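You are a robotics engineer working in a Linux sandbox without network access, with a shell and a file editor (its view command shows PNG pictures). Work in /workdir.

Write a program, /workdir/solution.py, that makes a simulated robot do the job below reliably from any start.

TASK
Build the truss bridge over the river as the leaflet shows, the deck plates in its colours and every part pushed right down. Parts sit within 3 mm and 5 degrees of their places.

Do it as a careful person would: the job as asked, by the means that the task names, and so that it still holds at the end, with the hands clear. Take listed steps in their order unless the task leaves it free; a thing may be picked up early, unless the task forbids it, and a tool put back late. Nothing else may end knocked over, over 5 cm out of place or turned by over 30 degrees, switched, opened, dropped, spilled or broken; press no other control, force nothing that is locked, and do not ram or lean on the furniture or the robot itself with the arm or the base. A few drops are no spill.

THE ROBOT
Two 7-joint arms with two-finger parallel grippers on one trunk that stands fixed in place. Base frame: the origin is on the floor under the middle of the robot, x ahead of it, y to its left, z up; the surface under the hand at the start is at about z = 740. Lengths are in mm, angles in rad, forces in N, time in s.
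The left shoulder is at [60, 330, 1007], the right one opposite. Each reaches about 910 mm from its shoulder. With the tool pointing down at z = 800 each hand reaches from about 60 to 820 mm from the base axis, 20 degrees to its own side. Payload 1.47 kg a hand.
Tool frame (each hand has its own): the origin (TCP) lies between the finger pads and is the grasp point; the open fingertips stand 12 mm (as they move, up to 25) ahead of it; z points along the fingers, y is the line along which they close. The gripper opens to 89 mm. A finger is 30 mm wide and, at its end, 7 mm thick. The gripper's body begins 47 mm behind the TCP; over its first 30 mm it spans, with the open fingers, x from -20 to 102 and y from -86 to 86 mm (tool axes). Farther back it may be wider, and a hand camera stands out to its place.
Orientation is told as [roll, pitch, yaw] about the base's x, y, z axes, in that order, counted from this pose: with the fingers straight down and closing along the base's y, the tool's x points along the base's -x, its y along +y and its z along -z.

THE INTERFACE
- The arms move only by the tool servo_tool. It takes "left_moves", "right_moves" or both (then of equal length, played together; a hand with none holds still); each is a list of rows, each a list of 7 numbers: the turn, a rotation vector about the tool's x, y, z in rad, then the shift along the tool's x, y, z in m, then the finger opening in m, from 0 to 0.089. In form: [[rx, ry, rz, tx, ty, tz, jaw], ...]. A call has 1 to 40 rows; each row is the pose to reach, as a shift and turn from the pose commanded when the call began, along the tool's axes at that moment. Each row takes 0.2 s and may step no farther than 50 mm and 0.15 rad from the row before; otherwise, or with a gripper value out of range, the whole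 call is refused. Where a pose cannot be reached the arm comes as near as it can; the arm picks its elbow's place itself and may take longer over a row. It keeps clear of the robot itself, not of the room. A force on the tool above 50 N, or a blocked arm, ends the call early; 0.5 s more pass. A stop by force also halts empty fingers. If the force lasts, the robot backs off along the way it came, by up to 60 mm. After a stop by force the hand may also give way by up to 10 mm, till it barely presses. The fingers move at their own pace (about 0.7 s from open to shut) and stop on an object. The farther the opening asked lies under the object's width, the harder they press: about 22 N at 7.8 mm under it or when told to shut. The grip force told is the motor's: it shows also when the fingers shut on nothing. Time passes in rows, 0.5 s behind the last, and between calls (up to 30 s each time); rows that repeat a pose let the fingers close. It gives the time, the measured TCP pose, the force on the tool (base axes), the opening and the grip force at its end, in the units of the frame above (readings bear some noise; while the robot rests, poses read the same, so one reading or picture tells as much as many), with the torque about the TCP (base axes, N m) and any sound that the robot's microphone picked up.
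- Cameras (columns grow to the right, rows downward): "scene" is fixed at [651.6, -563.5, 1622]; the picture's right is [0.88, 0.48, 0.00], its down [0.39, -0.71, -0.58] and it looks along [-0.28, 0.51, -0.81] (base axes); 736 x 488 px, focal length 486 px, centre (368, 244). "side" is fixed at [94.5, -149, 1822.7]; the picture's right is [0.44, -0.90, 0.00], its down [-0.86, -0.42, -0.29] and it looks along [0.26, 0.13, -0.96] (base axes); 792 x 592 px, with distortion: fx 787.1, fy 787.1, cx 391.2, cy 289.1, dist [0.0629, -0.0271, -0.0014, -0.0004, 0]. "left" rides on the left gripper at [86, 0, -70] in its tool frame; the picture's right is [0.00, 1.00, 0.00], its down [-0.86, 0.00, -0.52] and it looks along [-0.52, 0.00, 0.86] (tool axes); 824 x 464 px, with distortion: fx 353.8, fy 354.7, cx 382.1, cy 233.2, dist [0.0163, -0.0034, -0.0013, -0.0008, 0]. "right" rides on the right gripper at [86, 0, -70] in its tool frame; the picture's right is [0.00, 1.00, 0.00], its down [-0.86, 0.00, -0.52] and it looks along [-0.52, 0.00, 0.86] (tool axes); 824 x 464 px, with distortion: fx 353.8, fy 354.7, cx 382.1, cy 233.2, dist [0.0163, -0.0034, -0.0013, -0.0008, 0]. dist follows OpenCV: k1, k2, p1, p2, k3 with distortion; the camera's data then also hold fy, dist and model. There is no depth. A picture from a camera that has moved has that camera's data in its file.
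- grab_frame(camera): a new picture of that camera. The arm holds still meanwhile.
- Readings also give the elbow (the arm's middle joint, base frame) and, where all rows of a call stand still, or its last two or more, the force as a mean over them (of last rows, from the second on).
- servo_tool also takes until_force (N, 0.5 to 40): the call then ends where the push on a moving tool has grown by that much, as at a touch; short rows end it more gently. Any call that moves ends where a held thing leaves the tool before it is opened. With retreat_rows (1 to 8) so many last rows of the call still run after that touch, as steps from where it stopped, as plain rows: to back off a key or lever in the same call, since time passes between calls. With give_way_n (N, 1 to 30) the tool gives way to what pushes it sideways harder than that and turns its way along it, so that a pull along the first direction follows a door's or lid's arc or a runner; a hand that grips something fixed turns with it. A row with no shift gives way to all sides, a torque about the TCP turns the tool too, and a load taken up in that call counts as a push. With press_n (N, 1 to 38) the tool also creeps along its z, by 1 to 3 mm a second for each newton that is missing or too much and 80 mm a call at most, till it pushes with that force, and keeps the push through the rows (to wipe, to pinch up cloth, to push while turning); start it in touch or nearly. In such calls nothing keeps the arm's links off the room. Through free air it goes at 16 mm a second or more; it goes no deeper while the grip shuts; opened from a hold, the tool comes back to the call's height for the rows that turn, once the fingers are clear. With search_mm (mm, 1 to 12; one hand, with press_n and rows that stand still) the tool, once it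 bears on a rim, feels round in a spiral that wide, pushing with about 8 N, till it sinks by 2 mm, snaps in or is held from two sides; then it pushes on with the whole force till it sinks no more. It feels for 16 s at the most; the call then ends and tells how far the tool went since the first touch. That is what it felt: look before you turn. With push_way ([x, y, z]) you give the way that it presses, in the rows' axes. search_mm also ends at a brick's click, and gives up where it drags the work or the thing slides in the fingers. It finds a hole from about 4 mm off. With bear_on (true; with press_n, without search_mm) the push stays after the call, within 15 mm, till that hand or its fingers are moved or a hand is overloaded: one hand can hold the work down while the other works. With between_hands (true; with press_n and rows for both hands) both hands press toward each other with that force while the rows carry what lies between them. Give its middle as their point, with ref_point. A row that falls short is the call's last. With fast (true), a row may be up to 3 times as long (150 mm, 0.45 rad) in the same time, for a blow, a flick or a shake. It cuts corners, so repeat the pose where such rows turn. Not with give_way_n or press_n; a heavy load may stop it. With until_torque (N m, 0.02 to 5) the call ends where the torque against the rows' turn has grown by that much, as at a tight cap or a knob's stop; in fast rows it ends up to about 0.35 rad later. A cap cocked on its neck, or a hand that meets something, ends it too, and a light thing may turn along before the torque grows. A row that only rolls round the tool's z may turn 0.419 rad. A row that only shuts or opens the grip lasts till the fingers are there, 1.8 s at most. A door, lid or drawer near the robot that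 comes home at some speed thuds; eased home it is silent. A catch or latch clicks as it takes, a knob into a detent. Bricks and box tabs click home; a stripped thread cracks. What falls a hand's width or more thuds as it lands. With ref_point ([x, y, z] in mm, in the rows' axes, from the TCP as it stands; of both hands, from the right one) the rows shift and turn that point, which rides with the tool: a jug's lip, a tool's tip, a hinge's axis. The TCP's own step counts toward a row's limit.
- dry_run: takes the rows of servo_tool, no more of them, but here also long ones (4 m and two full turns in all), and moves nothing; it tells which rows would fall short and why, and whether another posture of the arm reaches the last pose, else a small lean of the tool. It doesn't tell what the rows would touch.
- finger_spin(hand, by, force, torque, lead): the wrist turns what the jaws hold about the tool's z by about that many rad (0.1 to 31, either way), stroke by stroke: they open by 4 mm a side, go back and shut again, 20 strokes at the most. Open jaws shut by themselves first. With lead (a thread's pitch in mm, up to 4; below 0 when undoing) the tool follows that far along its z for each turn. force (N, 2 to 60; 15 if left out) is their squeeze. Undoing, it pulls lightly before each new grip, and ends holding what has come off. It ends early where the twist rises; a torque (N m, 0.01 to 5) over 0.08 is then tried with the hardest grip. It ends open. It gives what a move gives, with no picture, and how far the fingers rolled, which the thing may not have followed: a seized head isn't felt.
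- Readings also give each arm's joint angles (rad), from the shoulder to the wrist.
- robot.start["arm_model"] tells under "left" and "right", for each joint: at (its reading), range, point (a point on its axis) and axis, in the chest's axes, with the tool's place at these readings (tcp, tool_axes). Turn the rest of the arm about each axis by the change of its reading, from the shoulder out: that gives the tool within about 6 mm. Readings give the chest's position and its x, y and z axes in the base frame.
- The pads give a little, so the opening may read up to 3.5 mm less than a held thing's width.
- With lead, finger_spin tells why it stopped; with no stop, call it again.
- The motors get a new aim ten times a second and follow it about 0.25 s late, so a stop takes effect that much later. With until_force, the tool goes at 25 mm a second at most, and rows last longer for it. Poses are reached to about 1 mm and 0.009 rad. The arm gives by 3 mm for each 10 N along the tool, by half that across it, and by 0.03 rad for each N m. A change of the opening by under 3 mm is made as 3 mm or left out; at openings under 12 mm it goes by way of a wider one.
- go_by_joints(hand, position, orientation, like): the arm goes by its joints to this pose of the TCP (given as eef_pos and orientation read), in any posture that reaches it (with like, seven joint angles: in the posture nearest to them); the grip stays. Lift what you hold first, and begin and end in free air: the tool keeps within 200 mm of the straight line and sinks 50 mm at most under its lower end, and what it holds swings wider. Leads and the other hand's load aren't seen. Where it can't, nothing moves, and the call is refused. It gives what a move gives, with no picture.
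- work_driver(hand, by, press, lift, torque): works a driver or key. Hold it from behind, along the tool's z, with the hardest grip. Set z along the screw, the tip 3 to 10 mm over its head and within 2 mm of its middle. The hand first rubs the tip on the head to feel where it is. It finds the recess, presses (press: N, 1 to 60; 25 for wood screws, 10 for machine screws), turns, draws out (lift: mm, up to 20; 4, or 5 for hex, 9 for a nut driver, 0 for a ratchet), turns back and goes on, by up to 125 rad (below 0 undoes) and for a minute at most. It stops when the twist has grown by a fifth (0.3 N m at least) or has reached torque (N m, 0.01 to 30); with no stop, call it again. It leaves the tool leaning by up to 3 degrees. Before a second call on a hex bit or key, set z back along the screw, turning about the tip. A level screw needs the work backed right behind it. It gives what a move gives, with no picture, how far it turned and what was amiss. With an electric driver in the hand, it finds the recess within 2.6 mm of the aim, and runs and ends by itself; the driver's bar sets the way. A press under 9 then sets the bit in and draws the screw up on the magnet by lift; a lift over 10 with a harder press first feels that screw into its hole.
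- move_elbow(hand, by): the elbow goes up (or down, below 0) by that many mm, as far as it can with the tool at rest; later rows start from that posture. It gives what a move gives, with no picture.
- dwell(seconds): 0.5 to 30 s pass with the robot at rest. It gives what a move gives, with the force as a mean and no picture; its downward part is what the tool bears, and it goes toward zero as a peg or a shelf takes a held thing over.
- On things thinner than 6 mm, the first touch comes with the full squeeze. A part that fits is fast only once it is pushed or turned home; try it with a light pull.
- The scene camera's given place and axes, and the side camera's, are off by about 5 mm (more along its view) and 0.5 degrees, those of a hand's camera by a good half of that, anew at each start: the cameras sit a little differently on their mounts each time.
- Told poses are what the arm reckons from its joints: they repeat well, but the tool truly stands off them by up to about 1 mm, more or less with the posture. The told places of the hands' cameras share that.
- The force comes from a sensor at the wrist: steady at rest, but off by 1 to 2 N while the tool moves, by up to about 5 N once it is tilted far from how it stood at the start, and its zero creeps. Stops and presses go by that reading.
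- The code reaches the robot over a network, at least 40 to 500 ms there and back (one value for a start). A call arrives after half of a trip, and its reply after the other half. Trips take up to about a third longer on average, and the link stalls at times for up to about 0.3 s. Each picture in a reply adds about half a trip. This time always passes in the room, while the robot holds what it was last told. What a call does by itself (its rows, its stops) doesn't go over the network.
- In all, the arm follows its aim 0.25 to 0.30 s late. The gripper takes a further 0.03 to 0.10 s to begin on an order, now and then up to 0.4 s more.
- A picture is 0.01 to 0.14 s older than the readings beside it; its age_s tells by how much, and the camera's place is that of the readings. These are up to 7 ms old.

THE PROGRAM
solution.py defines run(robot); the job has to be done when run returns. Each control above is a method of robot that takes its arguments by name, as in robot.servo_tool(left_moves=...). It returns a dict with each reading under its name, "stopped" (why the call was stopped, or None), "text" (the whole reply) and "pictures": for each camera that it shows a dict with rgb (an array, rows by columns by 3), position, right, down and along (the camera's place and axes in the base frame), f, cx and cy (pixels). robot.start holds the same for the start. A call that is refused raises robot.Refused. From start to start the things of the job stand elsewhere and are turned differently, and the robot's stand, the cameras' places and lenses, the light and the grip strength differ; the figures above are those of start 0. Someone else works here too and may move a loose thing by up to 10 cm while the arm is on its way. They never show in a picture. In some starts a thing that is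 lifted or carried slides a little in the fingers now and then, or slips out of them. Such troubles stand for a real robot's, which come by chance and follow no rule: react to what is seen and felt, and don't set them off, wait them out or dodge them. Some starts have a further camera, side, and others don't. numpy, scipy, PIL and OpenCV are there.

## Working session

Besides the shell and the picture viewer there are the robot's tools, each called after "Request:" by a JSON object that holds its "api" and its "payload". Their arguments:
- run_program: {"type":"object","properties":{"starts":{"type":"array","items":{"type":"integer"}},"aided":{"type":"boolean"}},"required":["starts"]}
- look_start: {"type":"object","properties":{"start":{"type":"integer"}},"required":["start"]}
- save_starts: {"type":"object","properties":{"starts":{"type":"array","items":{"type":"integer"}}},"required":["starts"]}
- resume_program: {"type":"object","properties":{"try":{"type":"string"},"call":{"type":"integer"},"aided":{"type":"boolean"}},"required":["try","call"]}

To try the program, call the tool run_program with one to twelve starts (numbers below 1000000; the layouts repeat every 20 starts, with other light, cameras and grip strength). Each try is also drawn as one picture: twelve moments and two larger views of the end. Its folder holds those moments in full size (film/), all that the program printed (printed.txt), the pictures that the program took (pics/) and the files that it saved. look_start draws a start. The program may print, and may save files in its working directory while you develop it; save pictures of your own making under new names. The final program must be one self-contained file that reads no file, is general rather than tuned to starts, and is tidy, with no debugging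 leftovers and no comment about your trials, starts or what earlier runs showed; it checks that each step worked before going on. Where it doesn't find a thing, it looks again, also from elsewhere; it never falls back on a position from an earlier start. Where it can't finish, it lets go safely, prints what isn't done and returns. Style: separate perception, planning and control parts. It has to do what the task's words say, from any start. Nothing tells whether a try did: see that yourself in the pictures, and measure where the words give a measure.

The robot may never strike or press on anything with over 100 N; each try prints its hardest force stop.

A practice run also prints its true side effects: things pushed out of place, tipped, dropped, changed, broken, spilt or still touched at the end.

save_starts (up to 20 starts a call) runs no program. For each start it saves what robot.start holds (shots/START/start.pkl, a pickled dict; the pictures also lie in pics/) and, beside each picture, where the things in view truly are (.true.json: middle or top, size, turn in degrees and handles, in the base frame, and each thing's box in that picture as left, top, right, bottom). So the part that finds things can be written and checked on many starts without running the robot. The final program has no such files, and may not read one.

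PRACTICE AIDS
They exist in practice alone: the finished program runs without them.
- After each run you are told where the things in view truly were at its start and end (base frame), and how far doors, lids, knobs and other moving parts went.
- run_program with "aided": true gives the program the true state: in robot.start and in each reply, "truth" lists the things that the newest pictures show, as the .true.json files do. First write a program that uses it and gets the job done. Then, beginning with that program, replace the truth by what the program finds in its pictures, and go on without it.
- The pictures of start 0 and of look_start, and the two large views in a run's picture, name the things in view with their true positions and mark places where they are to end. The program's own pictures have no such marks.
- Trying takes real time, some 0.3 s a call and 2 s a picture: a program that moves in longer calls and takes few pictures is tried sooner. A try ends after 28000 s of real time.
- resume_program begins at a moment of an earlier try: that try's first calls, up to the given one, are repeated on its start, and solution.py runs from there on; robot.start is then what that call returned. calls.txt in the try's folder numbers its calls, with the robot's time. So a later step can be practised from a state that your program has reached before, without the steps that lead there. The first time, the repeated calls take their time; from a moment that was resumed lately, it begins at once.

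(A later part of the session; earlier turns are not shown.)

```bash
cd /workdir && cat dev/p_view.py dev/q_find.py
```

```text
# ----------------------------------------------------------------------------
# Perception: pictures and the fitting of shapes to their edges
# ----------------------------------------------------------------------------

# Each tint is a region of log(red / green), log(blue / green), bounded by lines.
TINTS = {
    "red": [(1, 0, 0.55)],
    "yellow": [(-0.7, -0.7, 0.3), (1, 0, -0.17)],
    "blue": [(-0.7, 0.7, 0.25), (0, 1, 0.08)],
    "green": [(-1, 0, 0.15), (0, -1, 0.18)],
    "wood": [(0.7, -0.7, 0.12), (0.7, 0.7, -0.34), (-1, 0, -0.58), (1, 0, -0.1)],
}


class View:
    """One picture from a hand's camera, which has its seat in the frame of the tool."""

    def __init__(self, picture, tool, opening, seat, cast=None):
        self.tool, self.frame = tool, tool @ seat
        self.focal = np.array([picture["f"], picture.get("fy", picture["f"])])
        self.centre = np.array([picture["cx"], picture["cy"]]) - 0.5
        self.distortion = np.array(picture.get("dist", np.zeros(5)), float)
        self.tone = cv2.GaussianBlur(np.asarray(picture["rgb"], np.float32), (0, 0), 0.7)
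        self.size = np.array(self.tone.shape[1::-1])
        self.chroma = np.log((self.tone[..., ::2] + 8) / (self.tone[..., 1:2] + 8))
        self.cast = np.median(self.chroma[::8, ::8], (0, 1)) if cast is None else cast
        self.blockers = fingers(opening).grown(1).moved(tool)
        self.masks = {}

    @property
    def eye(self):
        return self.frame[:3, 3]

    def project(self, points):
        local = (points - self.eye) @ self.frame[:3, :3]
        flat = np.clip(local[..., :2] / np.maximum(local[..., 2:], 1.0), -2, 2)
        x, y = flat[..., 0], flat[..., 1]
        k1, k2, p1, p2, k3 = self.distortion
        r2 = x * x + y * y
        gain = 1 + r2 * (k1 + r2 * (k2 + r2 * k3))
        bent = np.stack([x * gain + 2 * p1 * x * y + p2 * (r2 + 2 * x * x),
                         y * gain + 2 * p2 * x * y + p1 * (r2 + 2 * y * y)], -1)
        return bent * self.focal + self.centre

    def on_level(self, pixels, z):
        """Where the rays through these pixels meet a level plane."""
        matrix = np.vstack([np.c_[np.diag(self.focal), self.centre], EZ])
        flat = cv2.undistortPoints(np.reshape(pixels, (-1, 1, 2)).astype(float), matrix,
                                   self.distortion)[:, 0]
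        rays = np.c_[flat, np.ones(len(flat))] @ self.frame[:3, :3].T
        return self.eye + rays * (z - self.eye[2]) / np.minimum(rays[:, 2:], -0.05)

    def shows(self, points, border=3):
        pixels = self.project(points)
        inside = ((pixels > border) & (pixels < self.size - 1 - border)).all(-1)
        return inside & ((points - self.eye) @ self.frame[:3, 2] > 10) & \
            ~self.blockers.hide(points, self.eye)

    def mask(self, tint):
        """How surely (0 to 1) each pixel has that tint."""
        if tint not in self.masks:
            red, blue = np.moveaxis(self.chroma - self.cast, 2, 0)
            overexposed = self.tone[..., 0] > 248
            red = np.where(overexposed, np.maximum(red, np.minimum(-0.8 * blue, 0.15)), red)
            inside = np.min([a * red + b * blue - limit for a, b, limit in TINTS[tint]], 0)
            self.masks[tint] = np.clip(0.5 + inside / 0.1, 0, 1).astype(np.float32)
        return self.masks[tint]

    def covered(self, solids):
        """The pixels on which some solids appear."""
        image = np.zeros(self.size[::-1], np.uint8)
        for corners in solids.corners():
            cv2.fillConvexPoly(image, cv2.convexHull(self.project(corners).astype(np.int32)), 1)
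        return image > 0


def sample(image, pixels):
    grid = np.asarray(pixels, np.float32).reshape(len(pixels), -1, 2)
    values = cv2.remap(image, grid, None, cv2.INTER_LINEAR, borderMode=cv2.BORDER_REPLICATE)
    return values.reshape(pixels.shape[:-1] + image.shape[2:])


def edge_normals(view, points, along, outward):
    """Edge points in a picture: their pixels, the way across the edge (outward in an
    outline), their motion that way per mm of shift, and which lie in the outline."""
    pixels = view.project(points)
    motion = (view.project(points[:, None] + 0.1 * np.eye(3)) - pixels[:, None]) / 0.1
    normal = unit(np.einsum("ni,nij->nj", along, motion))[:, ::-1] * [1, -1]
    leaving = np.einsum("ni,nij,nj->n", outward, motion, normal)
    normal[leaving < 0] *= -1
    return pixels, normal, np.einsum("nij,nj->ni", motion, normal), leaving != 0


def match_edges(view, shape, frame, reach, blockers=Solids(), mask=None):
    """Finds in a picture the edges of a shape that lies about at `frame`.

    Gives the edge points, how each moves across its edge per mm of shift, how far
    off (px) the edge was found, and how clear it is (0 to 1).
    """
    pixel_size = np.linalg.norm(frame[:3, 3] - view.eye) / view.focal[0]
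    points, along, outward = shape.edges(frame, view.eye, creases=reach < 3 or reach * pixel_size < 2.3)
    shown = view.shows(points) & ~blockers.hide(points, view.eye)
    points = points[shown]
    if not len(points):
        return points, points, np.zeros(0), np.zeros(0)
    pixels, normal, motion, outline = edge_normals(view, points, along[shown], outward[shown])
    tangent = normal[:, ::-1] * [1, -1]

    steps = np.arange(-2 * reach - 4, 2 * reach + 5) / 2
    line = pixels[:, None] + normal[:, None] * steps[:, None]
    profile = sum(sample(view.tone, line + k * tangent[:, None]) for k in (-1.2, 0, 1.2)) / 3
    slope = np.linalg.norm(profile[:, 5:-3] - profile[:, 3:-5], axis=2)
    slope /= np.sqrt(profile[:, 4:-4].mean(2) / 128 + 0.1)
    merit = np.sqrt(slope) * np.exp(-0.5 * (steps[4:-4] / (0.6 * reach)) ** 2)
    fitting = np.ones_like(merit)
    if mask is not None:
        own = sample(mask, line)
        before, after = own[:, :-8], own[:, 8:]
        fitting = 0.2 + 0.8 * np.where(outline[:, None], before * (1 - after), np.maximum(before, after))
    peaks = (slope[:, 1:-1] >= slope[:, :-2]) & (slope[:, 1:-1] > slope[:, 2:])
    best = np.argmax((merit * fitting)[:, 1:-1] * peaks, 1) + 1
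    before, at, after = (slope[np.arange(len(best)), best + k] for k in (-1, 0, 1))
    offset = steps[4:-4][best] + np.clip((after - before) / (4 * (2 * at - before - after) + 1e-6), -0.5, 0.5)
    clarity = peaks.any(1) * fitting[np.arange(len(best)), best] * at ** 2 / (at ** 2 + 8 ** 2)
    return points, motion, offset, clarity


def levers(points, motion, centre, axes):
    """How edge points move in the picture as their body shifts and turns about `centre`."""
    return np.c_[motion @ axes, np.cross(points - centre, motion) @ axes]


def robust_step(jacobian, offset, clarity, reach, strayed, spread):
    """The change that best explains the offsets, held back by a prior of that spread."""
    step, stiffness = np.zeros(len(spread)), 1 / np.square(spread)
    for scale in np.geomspace(reach, max(0.4, reach / 5), 5):
        weight = clarity / (1 + ((offset - jacobian @ step) / scale) ** 2) ** 2 / 1.5
        step = np.linalg.solve((jacobian.T * weight) @ jacobian + np.diag(stiffness),
                               (jacobian.T * weight) @ offset - stiffness * strayed)
    return step


def fit(views, shape, frame, spread, reaches, blockers=Solids(), tint=None, axes=np.eye(3)):
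    """Refines a pose. `spread` is its uncertainty along and about the given axes."""
    strayed = np.zeros(6)
    for reach in reaches:
        found = [match_edges(view, shape, frame, reach, blockers, tint and view.mask(tint))
                 for view in views]
        points, motion, offset, clarity = map(np.concatenate, zip(*found))
        step = robust_step(levers(points, motion, frame[:3, 3], axes), offset, clarity,
                           reach, strayed, spread)
        strayed += step
        frame = pose(frame[:3, 3] + axes @ step[:3], rot(axes @ step[3:]) @ frame[:3, :3])
    return frame


def support(views, shape, frame, blockers=Solids()):
    """The share of a shape's visible edge points that the pictures bear out.

    Lengthwise and crosswise edges count alike, so that any long strip does not pass.
    """
    found = [match_edges(view, shape, frame, 2, blockers) for view in views]
    _, motion, offset, clarity = map(np.concatenate, zip(*found))
    lengthwise = np.abs(unit(motion) @ frame[:3, 0]) < 0.05
    matched = clarity * np.exp(-offset ** 2 / np.maximum(1.5, 0.25 * np.square(motion).sum(1)))
    return np.mean([(matched[group].sum() + 1) / (group.sum() + 3)
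                    for group in (lengthwise, ~lengthwise)])


def fit_seat(views, seat, frame):
    """Fits a hand camera's seat together with the pose of the base, whose height is known."""
    spread = [4, 4, 4, 0.01, 0.01, 0.01, 10, 10, 0.05, 0.003, 0.003, 0.05]
    strayed = np.zeros(12)
    for reach in (14, 10, 6, 4, 3, 2, 2):
        rows = []
        for view in views:
            view.frame = view.tool @ seat
            points, motion, offset, clarity = match_edges(view, BASE, frame, reach)
            rows.append((np.c_[-levers(points, motion, view.eye, view.frame[:3, :3]),
                               levers(points, motion, frame[:3, 3], frame[:3, :3])], offset, clarity))
        step = robust_step(*map(np.concatenate, zip(*rows)), reach, strayed, spread)
        strayed += step
        seat, frame = nudged(seat, step[:6]), nudged(frame, step[6:])
    return support(views, BASE, frame), seat, frame


def calibrate(views, seat, frame):
    """The seat and the base's pose that the pictures bear out best, and how well they do."""
    worth, seat, frame = max((fit_seat(views, seat, shifted(frame, shift))
                              for shift in grid(*[range(-16, 17, 8)] * 2, [0])), key=lambda item: item[0])
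    return worth, seat, pose(frame[:3, 3], align(frame[:3, 2], EZ) @ frame[:3, :3])


# ----------------------------------------------------------------------------
# Perception: finding things
# ----------------------------------------------------------------------------

BORDER = 300


class Sketch:
    """The coarse look of a thing: the edges of its main box and spots of known tint.

    The first spot is the anchor from which a search starts.
    """

    def __init__(self, size, spots=None):
        self.shape = Shape("sketch", size, sum(size) / 18)
        self.shape.box((0, 0, 0), size)
        self.step = 14 / np.linalg.norm(size)
        steps = [np.linspace(-1, 1, 1 + 2 * int(np.ceil(side / max(size) * 2))) * (side / 2 - 4)
                 for side in size]
        inner = np.array(sorted(itertools.product(*steps), key=np.linalg.norm))
        self.spots = spots or {None: inner}
        self.anchor = next(iter(self.spots.values()))[0]

    def tints(self, tint):
        return [name or tint for name in self.spots]

    def probes(self, view, frames):
        """What to look for at some poses: for each a row of pixels, their layers and weights."""
        turn, centre = frames[:, :3, :3].transpose(0, 2, 1), frames[:, None, :3, 3]
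        points, along, face, other_face = (row @ turn for row in self.shape.samples.transpose(1, 0, 2))
        points += centre
        first, second = (((view.eye - points) * side).sum(2) > 0 for side in (face, other_face))
        pixels = view.project(points)
        normal = unit(view.project(points + along) - pixels)[..., ::-1] * [1, -1]
        normal *= np.sign(((pixels - view.project(centre)) * normal).sum(2, keepdims=True))
        way = np.round(np.arctan2(normal[..., 1], normal[..., 0]) * 8 / np.pi) % 8
        groups = [(pixels, way, first | second, 0.45), (pixels + 6 * normal, 8, first ^ second, 0.2)]
        groups += [(view.project(centre + spots @ turn), 9 + k, np.ones((len(frames), len(spots))),
                    0.35 / len(self.spots)) for k, spots in enumerate(self.spots.values())]
        rows = [(pixels, np.broadcast_to(layer, used.shape), weight * used / (used.sum(1)[:, None] + 1e-9))
                for pixels, layer, used, weight in groups]
        return [np.concatenate(column, 1) for column in zip(*rows)]


def edge_layers(view):
    """For eight directions: how clearly an edge of that direction runs near each pixel."""
    scaled = np.sqrt(view.tone * 128)
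    right, down = (cv2.Sobel(scaled, -1, *order, scale=0.25) for order in ((1, 0), (0, 1)))
    xx, xy, yy = ((a * b).sum(2) for a, b in ((right, right), (right, down), (down, down)))
    layers = []
    for angle in np.arange(8) * np.pi / 4:
        power = np.maximum((xx - yy) * np.cos(angle) + 2 * xy * np.sin(angle) - 0.5 * (xx + yy), 0)
        clear = (power / (power + 40)).astype(np.float32)
        layers.append(cv2.GaussianBlur(cv2.dilate(clear, np.ones((3, 3))), (0, 0), 1.5))
    return layers


def clue_layers(view, sketch, tint, ignored=Solids()):
    """The layers that a sketch is held against, with a border that tells nothing.

    Layers 0 to 7 are edges by direction, 8 is the lack of the first tint, and the tints follow.
    """
    masks = [view.mask(name) for name in sketch.tints(tint)]
    layers = np.array(edge_layers(view) + [1 - masks[0]] + masks)
    layers[:, view.covered(view.blockers + ignored)] = 0.45
    return np.pad(layers, ((0, 0), (BORDER, BORDER), (BORDER, BORDER)), constant_values=0.35)


def scan(view, sketch, tint, stances, ground, ignored=Solids()):
    """Rough poses at which a picture may show a thing that lies level, the likeliest first.

    A stance is a list of attitudes with the height of the anchor over the ground.
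    """
    layers = clue_layers(view, sketch, tint)
    strides = np.array([1, layers.shape[2]])
    seeds = (cv2.blur(view.mask(sketch.tints(tint)[0]), (5, 5)) > 0.6) & ~view.covered(view.blockers + ignored)
    seeds = 2 * np.argwhere(seeds[::2, ::2])[:, ::-1]
    if not len(seeds):
        return []
    found = []
    for attitudes, height in stances:
        frames = np.array([pose(-axes @ sketch.anchor, axes) for axes in attitudes])
        places = ground(view, seeds, height)
        usable = np.isfinite(places[:, 2])
        pixels, places = seeds[usable], places[usable]
        tiles = pixels // 64 @ [1, 64]
        scores, turns = np.zeros(len(pixels)), np.zeros(len(pixels), int)
        for tile in np.unique(tiles):
            members = np.nonzero(tiles == tile)[0]
            middle = places[members].mean(0)
            probes, layer, weights = sketch.probes(view, pose(middle) @ frames)
            offsets = np.clip(np.round(probes - view.project(middle)), -BORDER, BORDER)
            offsets = (offsets @ strides + layer * layers[0].size).astype(int)
            starts = (pixels[members, None] + BORDER) @ strides
            results = np.array([layers.take(starts + row[weight > 0]) @ weight[weight > 0]
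                                for row, weight in zip(offsets, weights)])
            scores[members], turns[members] = results.max(0), results.argmax(0)
        for _ in range(5):
            if not scores.any():
                break
            best = scores.argmax()
            found.append((scores[best], pose(places[best]) @ frames[turns[best]]))
            scores[np.linalg.norm(places - places[best], axis=1) < 18] = 0
    return sorted(found, key=lambda item: -item[0])


def likeness(view, layers, sketch, frames):
    """How much a picture, given by its clue layers, looks like a thing at each of some poses."""
    scores = []
    for batch in np.array_split(frames, 1 + len(frames) // 400):
        pixels, layer, weights = sketch.probes(view, batch)
        pixels = np.clip(pixels + BORDER + 0.5, 0, np.array(layers.shape[:0:-1]) - 1).astype(int)
        scores.append((layers[layer.astype(int), pixels[..., 1], pixels[..., 0]] * weights).sum(1))
    return np.concatenate(scores)


def rummage(views, sketch, tint, region, ignored, possible):
    """Rough poses, however tilted, at which several pictures may show a thing, the likeliest first.

    Random poses in the region are thinned out to the best ones and varied, round by round.
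    """
    random = np.random.default_rng(len(views))
    layers = [clue_layers(view, sketch, tint, ignored) for view in views]
    points = apply(region.frames[0], random.uniform(-1, 1, (800, 800, 3)) * region.halves[0])
    tinted = np.mean([sample(own[9], view.project(points) + BORDER) for view, own in zip(views, layers)], 0)
    if tinted.max() <= 0.6:
        return []
    turns = Rotation.random(300000, random).as_matrix()
    turns = turns[np.abs(turns[:, 2, 0]) * sketch.shape.size[0] < 90][:80000]
    frames = poses(random.choice(points[tinted > 0.6], len(turns)) - turns @ sketch.anchor, turns)
    arms = np.maximum(np.roll(sketch.shape.size, 1), np.roll(sketch.shape.size, 2)) / 2
    for count, step in ((1000, 5), (300, 3), (100, 1.5), (12, 0)):
        scores = np.mean([likeness(view, own, sketch, frames) for view, own in zip(views, layers)], 0)
        order = np.argsort(-scores)
        firsts = np.unique(frames[order, :3, 3] // 12, axis=0, return_index=True)[1]
        best = list(itertools.islice((k for k in order[np.sort(firsts)] if possible(frames[k], 2 * step)), count))
        if not best or not step:
            return list(frames[best])
        copies = np.repeat(frames[best], 30000 // count, 0)
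        twists = random.normal(0, step, (len(copies), 6)) * [2, 1, 1, *(1 / arms)]
        varied = copies @ poses(twists[:, :3], Rotation.from_rotvec(twists[:, 3:]).as_matrix())
        frames = np.concatenate([frames[best], varied])


SKETCHES = {shape: Sketch(shape.size) for shape in (PIER, GIRDER, PLATE, TIE)}
SKETCHES[BASE] = Sketch(BASE.size, {"blue": grid((0, -35, 35, -70, 70), (0, -40, 40), [7]),
                                    "green": grid((-145, -125, -90, 90, 125, 145), (-40, 40), [7])})
SKETCHES[PLAN] = Sketch(PLAN.size, {"green": grid((86, -86, 55, -55), (0, -28, 28), [0])[:8],
                                    "blue": grid((-35, -12, 12, 35), (-28, 28), [0])})
SKETCHES[TRUSS] = Sketch(TRUSS.size, {
    "green": np.vstack([apply(TRUSS.solids.frames[k], grid((0, -18, 18), [0], [0])) for k in np.arange(4, 12) % 8]),
    "wood": np.vstack([grid(range(-90, 91, 30), [0], (-33, 33)), grid((-128, 128), [0], [-33]),
                       grid(PIER_PLACES, [0], [-44])])})
RESTS = {PIER: (EZ, EY, EX), GIRDER: (EZ,), PLATE: (EZ,), TRUSS: (EY,), TIE: (EZ, EY, EX)}
HALF_TURN = pose(axes=rot(EX * np.pi))
TWINS = {PIER: [HALF_TURN], TIE: [HALF_TURN], TRUSS: [pose((x, 0, 0)) @ HALF_TURN for x in (-32, 32)]}
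LOOKALIKES = {**TWINS, TIE: [pose(axes=rot(EX * k * np.pi / 2)) for k in (1, 2, 3)],
              GIRDER: [pose((x, 0, 0)) for x in np.arange(-7, 8) * 44 / 3 if x]}


def stances(shape):
    """The ways in which a loose part may lie, for `scan`."""
    yaws = np.arange(0, 2 * np.pi if shape is TRUSS else np.pi, SKETCHES[shape].step)
    return [([rot(EZ * yaw) @ align(up, EZ) for yaw in yaws],
             (shape.solids.corners() @ up).max()) for up in RESTS[shape]]


def credit(views, shape, tint, frame, blockers=Solids()):
    """How well (0 to 1) the pictures bear out a thing at a pose, by its edges and its tints."""
    sketch, tinted = SKETCHES[shape], [np.zeros(0)]
    spots = apply(frame, np.concatenate(list(sketch.spots.values())))
    for view in views:
        pixels = view.project(spots[view.shows(spots) & ~blockers.hide(spots, view.eye)])
        if len(pixels):
            shares = np.max([sample(view.mask(name), pixels) for name in sketch.tints(tint)], 0)
            tinted.append(shares[sample(view.tone, pixels)[:, 1] < 245])
    tinted = np.concatenate(tinted)
    agreeing = (tinted.sum() + 0.5) / (len(tinted) + 0.5)
    return support(views, shape, frame, blockers) * (0.4 + 0.6 * agreeing)


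def showing(views, frame):
    """The views that show the middle of a thing."""
    return [view for view in views if view.shows(frame[None, :3, 3], 10)[0]]


def find_flat_thing(views, shape, attitudes, height):
    """The pose of the base or of the leaflet's plan, or None if no view shows it."""
    rough = [(score, frame, view) for view in views for score, frame in
             scan(view, SKETCHES[shape], None, [(attitudes, height)],
                  lambda view, pixels, height: view.on_level(pixels, TABLE_HEIGHT + height))]
    if not rough:
        return None
    score, frame, view = max(rough, key=lambda item: item[0])
    return fit([view], shape, frame, [8, 8, 1, 0.003, 0.003, 0.1], (9, 6, 4, 2)) if score > 0.72 else None


def find_base(views):
    attitudes = [rot(EZ * yaw) for yaw in np.arange(-np.pi, 0, SKETCHES[BASE].step)]
    return find_flat_thing(views, BASE, attitudes, BOARD_THICKNESS + BASE.size[2])


def find_plan(views, site):
    attitudes = [site[:3, :3] @ rot(EZ * yaw) @ PLAN_ON_LEAFLET[:3, :3]
                 for yaw in np.arange(-0.6, 0.61, 0.06)]
    return find_flat_thing(views, PLAN, attitudes, PLAN_ON_LEAFLET[2, 3])


def read_plan(views, frame):
    """The tints of the deck plates in the leaflet's plan, or None if one is not clear."""
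    tints = []
    for x in PLATE_PLACES:
        points = apply(frame, PLAN_SCALE * grid(x + np.arange(-16, 17, 4), range(-18, 19, 6), [0]))
        seen = [(view, points[view.shows(points)]) for view in views]
        seen = [(view, view.project(shown)) for view, shown in seen if len(shown) > 30]
        shares = [max((sample(view.mask(tint), pixels).mean() for view, pixels in seen), default=0)
                  for tint in PLATE_TINTS]
        if max(shares) < 0.35:
            return None
        tints.append(PLATE_TINTS[np.argmax(shares)])
    return tints


def board_cast(views, site):
    """A camera's colour cast, from the grey board on both sides of the base."""
    points = apply(site, grid([*range(-370, -170, 8), *range(174, 374, 8)], range(-120, 175, 8), [-7]))
    return np.median(np.concatenate([sample(view.chroma, view.project(points))[view.shows(points)]
                                     for view in views]), 0)
```

```bash
cd /workdir && cat dev/r_bench.py dev/d_ctl.py
```

```text
class Part:
    def __init__(self, shape, tint, frame):
        self.shape, self.tint, self.frame = shape, tint, frame
        self.seated = self.stuck = False

    @property
    def solids(self):
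        return self.shape.solids.moved(self.frame)


def mirrored(*spans):
    return Solids.spanning(*[(side * x0, side * x1, *rest) for x0, x1, *rest in spans
                             for side in (-1, 1)])


class Bench:
    """What is known of the workplace.

    The site frame lies in the middle of the base, with x along the bridge and y away
    from the robot.
    """

    GROUNDS = Solids.spanning((-800, 800, -172, 800, -60, -18), (-380, 380, -130, 180, -18, -7),
                              (-160, 160, -55, 55, -7, 7))
    FITTINGS = mirrored(
        (142, 166, 56, 64, -7, 2), (142, 166, -64, -56, -7, 2),
        (161, 168, 38, 64, -7, 2), (161, 168, -64, -38, -7, 2),
        (217, 227, 64.5, 135.5, -7, 4), (242, 252, 64.5, 135.5, -7, 4),
        (217, 252, 64.5, 74, -7, 4), (217, 252, 126, 135.5, -7, 4),
        (87, 123, 92, 98.5, -7, 6), (87, 123, 107.5, 148.5, -7, 6), (87, 123, 157.5, 164, -7, 6))
    # Room is left for what belongs to the work at the neighbouring places of the table.
    NEIGHBOURS = Solids.spanning((-660, -449, 96, 332, -18, 23), (-660, -440, 366, 590, -18, 85),
                                 (476, 1000, 270, 336, -18, 108), (630, 1050, 380, 600, -18, 250))
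    LEAFLET = Solids(pose(axes=PLAN_ON_LEAFLET[:3, :3]) @ pose((0, 153, -3)), (212, 155, 4)) + \
        Solids.spanning((-212, 212, 50, 195, 0, 90), (-212, 212, 100, 195, 90, 175),
                        (-212, 212, 150, 195, 175, 265))
    RACK = [pose((0, y, 43.5)) for y in (103, 153)]
    ENOUGH = 0.53

    def __init__(self, site):
        self.site = site
        self.grounds = self.GROUNDS.moved(site)
        self.fittings = (self.FITTINGS + self.NEIGHBOURS).moved(site)
        self.leaflet = Solids()
        self.slots = {k: (TRUSS, site @ slot) for k, slot in enumerate(self.RACK)}
        self.parts = [Part(shape, "wood", frame) for shape, frame in self.slots.values()]
        self.refuted = []

    @property
    def table(self):
        return self.site[2, 3] - 18

    def standing(self, *left_out):
        """Everything that stands on the table, board and base, but for some parts."""
        return sum((part.solids for part in self.parts if part not in left_out),
                   self.fittings + self.leaflet)

    def obstacles(self, *left_out):
        return self.grounds + self.standing(*left_out)

    def floors(self):
        """The level surfaces on which a loose part may lie, the lowest first."""
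        decks = [part.solids[0].grown([0, 2, 9]) for part in self.parts
                 if part.seated and part.shape is GIRDER]
        return sum(decks, self.grounds)

    def ground(self, view, pixels, height):
        """The points that the pixels show at a height over a floor; NaN out of the work area."""
        floors = self.floors()
        points = view.on_level(pixels, self.table + height)
        for level in floors.frames[1:, 2, 3] + floors.halves[1:, 2]:
            higher = view.on_level(pixels, level + height)
            above = floors.height(higher) > level - 1
            points[above] = higher[above]
        local = apply(inverse(self.site), points)
        points[(np.abs(local[:, :2] - [0, 170]) > [600, 345]).any(1)] = np.nan
        return points

    def slot_at(self, shape, frame):
        """The slot, in the rack or in the bridge, in which a part at that pose about stands."""
        return next((slot for kind, slot in self.slots.values() if kind is shape
                     and (np.abs(frame[:3, 3] - slot[:3, 3]) < [7, 7, 15]).all()
                     and frame[2, 2] > 0.95 and abs(frame[:3, 0] @ slot[:3, 0]) > 0.98), None)

    def free_slots(self, shape):
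        return [slot for kind, slot in self.slots.values()
                if kind is shape and all(gap(part.frame, slot)[0] > 10 for part in self.parts)]

    def laid_flat(self, shape, frame):
        """The nearest pose in which a part lies on one of its faces, or sits in its slot."""
        up, floors, slot = upper_face(frame), self.floors(), self.slot_at(shape, frame)
        floors = floors[floors.frames[:, 2, 3] < max(frame[2, 3], self.table)]
        level = max(floors.height(frame[None, :3, 3])[0], self.table)
        height = level - (shape.solids.corners() @ up).min() if slot is None else slot[2, 3]
        return pose([*frame[:2, 3], height], align(frame[:3, :3] @ up, EZ) @ frame[:3, :3])

    def slope(self, shape, frame):
        """The tilt (a rotation vector) that the ground under a part would give it."""
        points = apply(frame, grid(*[np.linspace(-0.5, 0.5, 7)] * 3) * (shape.size + 4))
        heights = np.maximum((self.grounds + self.fittings).height(points), self.table)
        terms = np.c_[points[:, :2] - frame[:2, 3], np.ones(len(points))]
        rise_x, rise_y, _ = np.linalg.lstsq(terms, heights, rcond=None)[0]
        return np.array([rise_y, -rise_x, 0])

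    def locate(self, views, part, reach):
        """Fits a loose part, lying flat if the pictures allow it; gives its credit and pose."""
        shape, blockers, obstacles = part.shape, self.standing(part), self.obstacles(part)
        reaches = (reach, reach * 2 // 3, 4, 3, 2, 2)

        def trial(start, spread, bonus, sunk):
            frame = fit(views, shape, start, spread, reaches, blockers, part.tint)
            slotted = self.slot_at(shape, frame) is not None
            room = 0 if slotted else shape.solids.moved(frame).clearance(obstacles)
            if not -sunk < room < 7 or np.isinf(self.grounds.height(frame[None, :3, 3])[0]):
                return 0.0, frame
            bonus += 0.02 * (frame[2, 2] > 0.7) - 0.02 * max(0, abs(room) - 2)
            return credit(views, shape, part.tint, frame, blockers) + bonus, frame

        flat, free = [5, 5, 0.05, 1e-4, 1e-4, 0.2], [5, 5, 3, 0.15, 0.15, 0.2]
        laid = self.laid_flat(shape, part.frame)
        trials = [trial(laid, flat, 0.04 if self.slot_at(shape, laid) is None else 0.08, 2.5)]
        slope = self.slope(shape, laid)
        if trials[0][0] < 0.7 or np.abs(slope).max() > 0.01:
            trials.append(trial(part.frame, free, 0, 9))
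        if np.abs(slope).max() > 0.05:
            for gain in (0.8, 1.6):
                leaning = pose(laid[:3, 3], rot(gain * slope) @ laid[:3, :3])
                leaning[2, 3] -= min(0, shape.solids.moved(leaning).clearance(self.grounds))
                trials.append(trial(leaning, free, 0, 9))
        return max(trials, key=lambda item: item[0])

    def rough_poses(self, views, shape, tint, spot):
        """Where the pictures may show a part, the likeliest first.

        Around a spot, if one is given, it may also lean on other parts or lie on them.
        """
        def possible(frame, slack):
            return -6 - slack < shape.solids.moved(frame).clearance(obstacles, 9 + slack) < 9 + slack

        obstacles, ignored = self.obstacles(), self.standing() + self.grounds[2]
        rough = [slot for slot in self.free_slots(shape) if showing(views, slot)]
        if spot is not None:
            region, ignored = Solids(pose([*spot[:2], self.table + 80]), (180, 180, 80)), self.leaflet
            known = sum((part.solids for part in self.parts if part.shape in (shape, TRUSS)), Solids())
            rough += rummage(views, SKETCHES[shape], tint, region, known, possible)
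        level = [item for view in views for item in
                 scan(view, SKETCHES[shape], tint, stances(shape), self.ground, ignored)]
        return rough + [frame for score, frame in sorted(level, key=lambda item: -item[0]) if score > 0.6]

    def candidates(self, views, shape, tint, spot):
        """The parts of one kind that the pictures may show, with their credits."""
        tried, found, trials_left = [], [], 10 if spot is None else 32
        for frame in self.rough_poses(views, shape, tint, spot):
            if not trials_left:
                break
            rivals = [gap(part.frame, frame)[0] for worth, part in found
                      if worth > self.ENOUGH and part.solids.clearance(shape.solids.moved(frame)) < 0]
            if min(rivals, default=0) > 15 or any(
                    np.abs(frame[:3, 3] - other[:3, 3]).max() < 6 and
                    np.abs(np.diag(frame[:3, :3].T @ other[:3, :3])).min() > 0.95 for other in tried):
                continue
            tried.append(frame)
            trials_left -= not rivals
            for twin in [pose(), *TWINS.get(shape, [])]:
                part = Part(shape, tint, frame @ twin)
                worth, part.frame = self.locate(showing(views, frame) or views, part, 7)
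                doubts = sum(shape is other.shape and gap(part.frame, other.frame)[0] < 8
                             for other in self.refuted)
                found.append((worth - 0.05 * doubts, part))
        return sorted(found, key=lambda item: -item[0])

    def loose(self):
        return [part for part in self.parts if not part.seated]

    def lacking(self, kit):
        """How many parts of each kind are yet to be found. One that can't be moved may be a mirage."""
        found = Counter((part.shape, part.tint) for part in self.parts if not part.stuck)
        return Counter(kit) - found

    def forget(self, part):
        self.parts.remove(part)
        self.refuted.append(part)

    def confirm(self, views, part, reach):
        """Refits a loose part, also in the poses that look alike; tells whether it shows."""
        before, trials = part.frame, []
        for other in [pose(), *LOOKALIKES.get(part.shape, [])]:
            part.frame = before @ other
            trials.append(self.locate(views, part, reach))
        worth, frame = max(trials, key=lambda item: item[0])
        part.frame = frame if worth > self.ENOUGH else before
        return worth > self.ENOUGH

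    def follow(self, views, part, spread, axes, starts, enough):
        """Refits a part that need not lie flat, from several poses; tells whether it shows."""
        blockers, trials = self.standing(part), []
        for start in starts:
            frame = fit(views, part.shape, start, spread, (12, 8, 6, 5, 4, 3, 2), blockers, part.tint, axes)
            trials.append((credit(views, part.shape, part.tint, frame, blockers), frame))
        worth, frame = max(trials, key=lambda item: item[0])
        part.frame = frame if worth > enough else part.frame
        return worth > enough

    def follow_in_hand(self, views, part, tool):
        """Refits a part between the fingers, where it may have slid down or pivoted."""
        pivots = [tool @ pose(axes=rot(EY * angle)) @ inverse(tool) for angle in (0, -0.04, 0.04, -0.12, 0.12)]
        starts = [shifted(pivot @ part.frame, -slide * EZ) for pivot in pivots for slide in (0, 5, 10)]
        return self.follow(views, part, [2.5, 0.4, 4, 0.01, 0.06, 0.01], tool[:3, :3], starts, 0.45)

    def follow_released(self, views, part):
        """Refits a part that was let go in its place, where it may stand too high."""
        starts = [shifted(part.frame, rise * EZ) for rise in (0, 6)]
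        return self.follow(views, part, [2, 2, 3, 0.04, 0.04, 0.04], np.eye(3), starts, 0.45)

    def follow_seated(self, views, part, height):
        """Refits a part of the bridge, which has a little play at its known height."""
        level = pose([*part.frame[:2, 3], self.site[2, 3] + height],
                     align(part.frame[:3, 2], EZ) @ part.frame[:3, :3])
        part.frame = fit(views, part.shape, level, [1.2, 1.2, 0.6, 0.002, 0.002, 0.015], (5, 3, 2, 2),
                         self.standing(part), part.tint)

    def in_full_view(self, views, part):
        points = apply(part.frame, grid(*[(-0.4, 0.4)] * 2, [0.4]) * part.shape.size)
        others = self.standing(part)
        return [view for view in views
                if (view.shows(points) & ~others.hide(points, view.eye)).mean() > 0.7]

    def refresh(self, views, part):
        """Refits the loose parts around one, which may be in the fingers' way."""
        for other in self.loose():
            if other is not part and other.solids.clearance(part.solids, 45) < 45:
                seeing = self.in_full_view(views, other)
                if seeing:
                    worth, frame = self.locate(seeing, other, 9)
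                    other.frame = frame if worth > self.ENOUGH else other.frame

    def update(self, views, kit, spot=None):
        """Forgets the loose parts that have gone and looks for all that are missing."""
        for part in self.loose():
            seeing = self.in_full_view(views, part)
            if seeing and not self.confirm(seeing, part, 7):
                self.parts.remove(part)
        for (shape, tint), missing in self.lacking(kit).items():
            for worth, part in self.candidates(views, shape, tint, spot):
                free = self.slot_at(shape, part.frame) is not None or part.solids.clearance(self.standing()) > -5
                if missing and worth > self.ENOUGH and free and \
                        all(gap(part.frame, other.frame)[0] > 10 for other in self.parts):
                    self.parts.append(part)
                    missing -= 1


# ----------------------------------------------------------------------------
# Control: one arm
# ----------------------------------------------------------------------------

class Setback(Exception):
    """A step did not work out as planned."""


class Arm:
    """An arm with its gripper and camera. `aim` is the pose last commanded."""

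    TURN = 0.14

    def __init__(self, robot, hand, readings):
        self.robot, self.hand, self.readings = robot, hand, readings
        chest = pose(readings["chest position"], np.array(readings["chest axes"]).T)
        self.chain = Chain(robot.start["arm_model"][hand], chest)
        self.side = self.chain.side
        self.aim, self.jaw = self.pose, min(self.opening, WIDEST)
        picture = robot.start["pictures"][hand]
        axes = Rotation.from_matrix(np.array([picture[k] for k in ("right", "down", "along")]).T)
        self.seat, self.cast = inverse(self.pose) @ pose(picture["position"], axes.as_matrix()), None

    @property
    def pose(self):
        roll, pitch, yaw = self.readings[self.hand + "_orientation"]
        return pose(self.readings[self.hand + "_eef_pos"], tool_axes(yaw, pitch, roll))

    @property
    def opening(self):
        return self.readings[self.hand + "_opening"]

    @property
    def joints(self):
        return np.array(self.readings[self.hand + "_joint angles"])

    def look(self):
        picture = self.robot.grab_frame(camera=self.hand)["pictures"][self.hand]
        return View(picture, self.pose, self.opening, self.seat, self.cast)

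    def play(self, poses, **options):
        """One call through some poses; tells whether the last one was reached."""
        steps = [inverse(self.aim) @ tool for tool in poses]
        rows = [[*rotvec(step[:3, :3]), *(step[:3, 3] / 1000), self.jaw / 1000] for step in steps]
        reply = self.robot.servo_tool(**{self.hand + "_moves": rows}, **options)
        self.readings.update(reply)
        stopped, (distance, angle) = reply["stopped"] or "", gap(poses[-1], self.pose)
        if "now the measured one" in stopped or angle > 0.02:
            self.aim = self.pose
        else:
            self.aim = pose((self.pose if distance > 1.3 else poses[-1])[:3, 3], poses[-1][:3, :3])
        if "left the tool" in stopped:
            raise Setback("The part slipped out of the fingers.")
        return not stopped and distance < 12 and angle < 0.06

    def move(self, *stops, stride=30.0, **options):
        """Goes straight from stop to stop; tells whether the last one was reached."""
        poses = self.chain.path(self.aim, self.joints, stops, stride, self.TURN)
        while poses:
            turned = np.cumsum([gap(a, b)[1] for a, b in zip([self.aim] + poses, poses[:40])])
            count = int(np.sum(turned < 3.0))
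            if not self.play(poses[:count], **options):
                return False
            poses = poses[count:]
        return True

    def swing(self, goal):
        """Goes by the joints, high in the free air, into the posture with the elbow upright."""
        yaw, pitch, roll = Rotation.from_matrix(goal[:3, :3] @ FINGERS_DOWN).as_euler("ZYX")
        try:
            self.readings.update(self.robot.go_by_joints(
                hand=self.hand, position=goal[:3, 3].tolist(), orientation=[roll, pitch, yaw],
                like=self.chain.posture(goal).tolist()))
            self.aim = self.pose
        except self.robot.Refused:
            self.move(goal)

    def raise_elbow(self):
        """The elbow sags sideways over long moves, which takes reach from the wrist."""
        upright = self.chain.posture(self.aim)
        if upright is None:
            return
        sag = self.chain.forward(upright)[1][3] - self.chain.forward(self.joints)[1][3]
        if np.linalg.norm(sag) > 70 and sag[2] > 5:
            try:
                self.readings.update(self.robot.move_elbow(hand=self.hand, by=float(sag[2])))
            except self.robot.Refused:
                pass

    def grip(self, jaw):
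        self.jaw = float(np.clip(jaw, 0, WIDEST))
        self.play([self.aim] * 3)

    def press(self, force, poses, **options):
        """Pushes straight down, whatever way the fingers point."""
        self.play(poses, press_n=force, push_way=(-self.aim[2, :3]).tolist(), **options)
```

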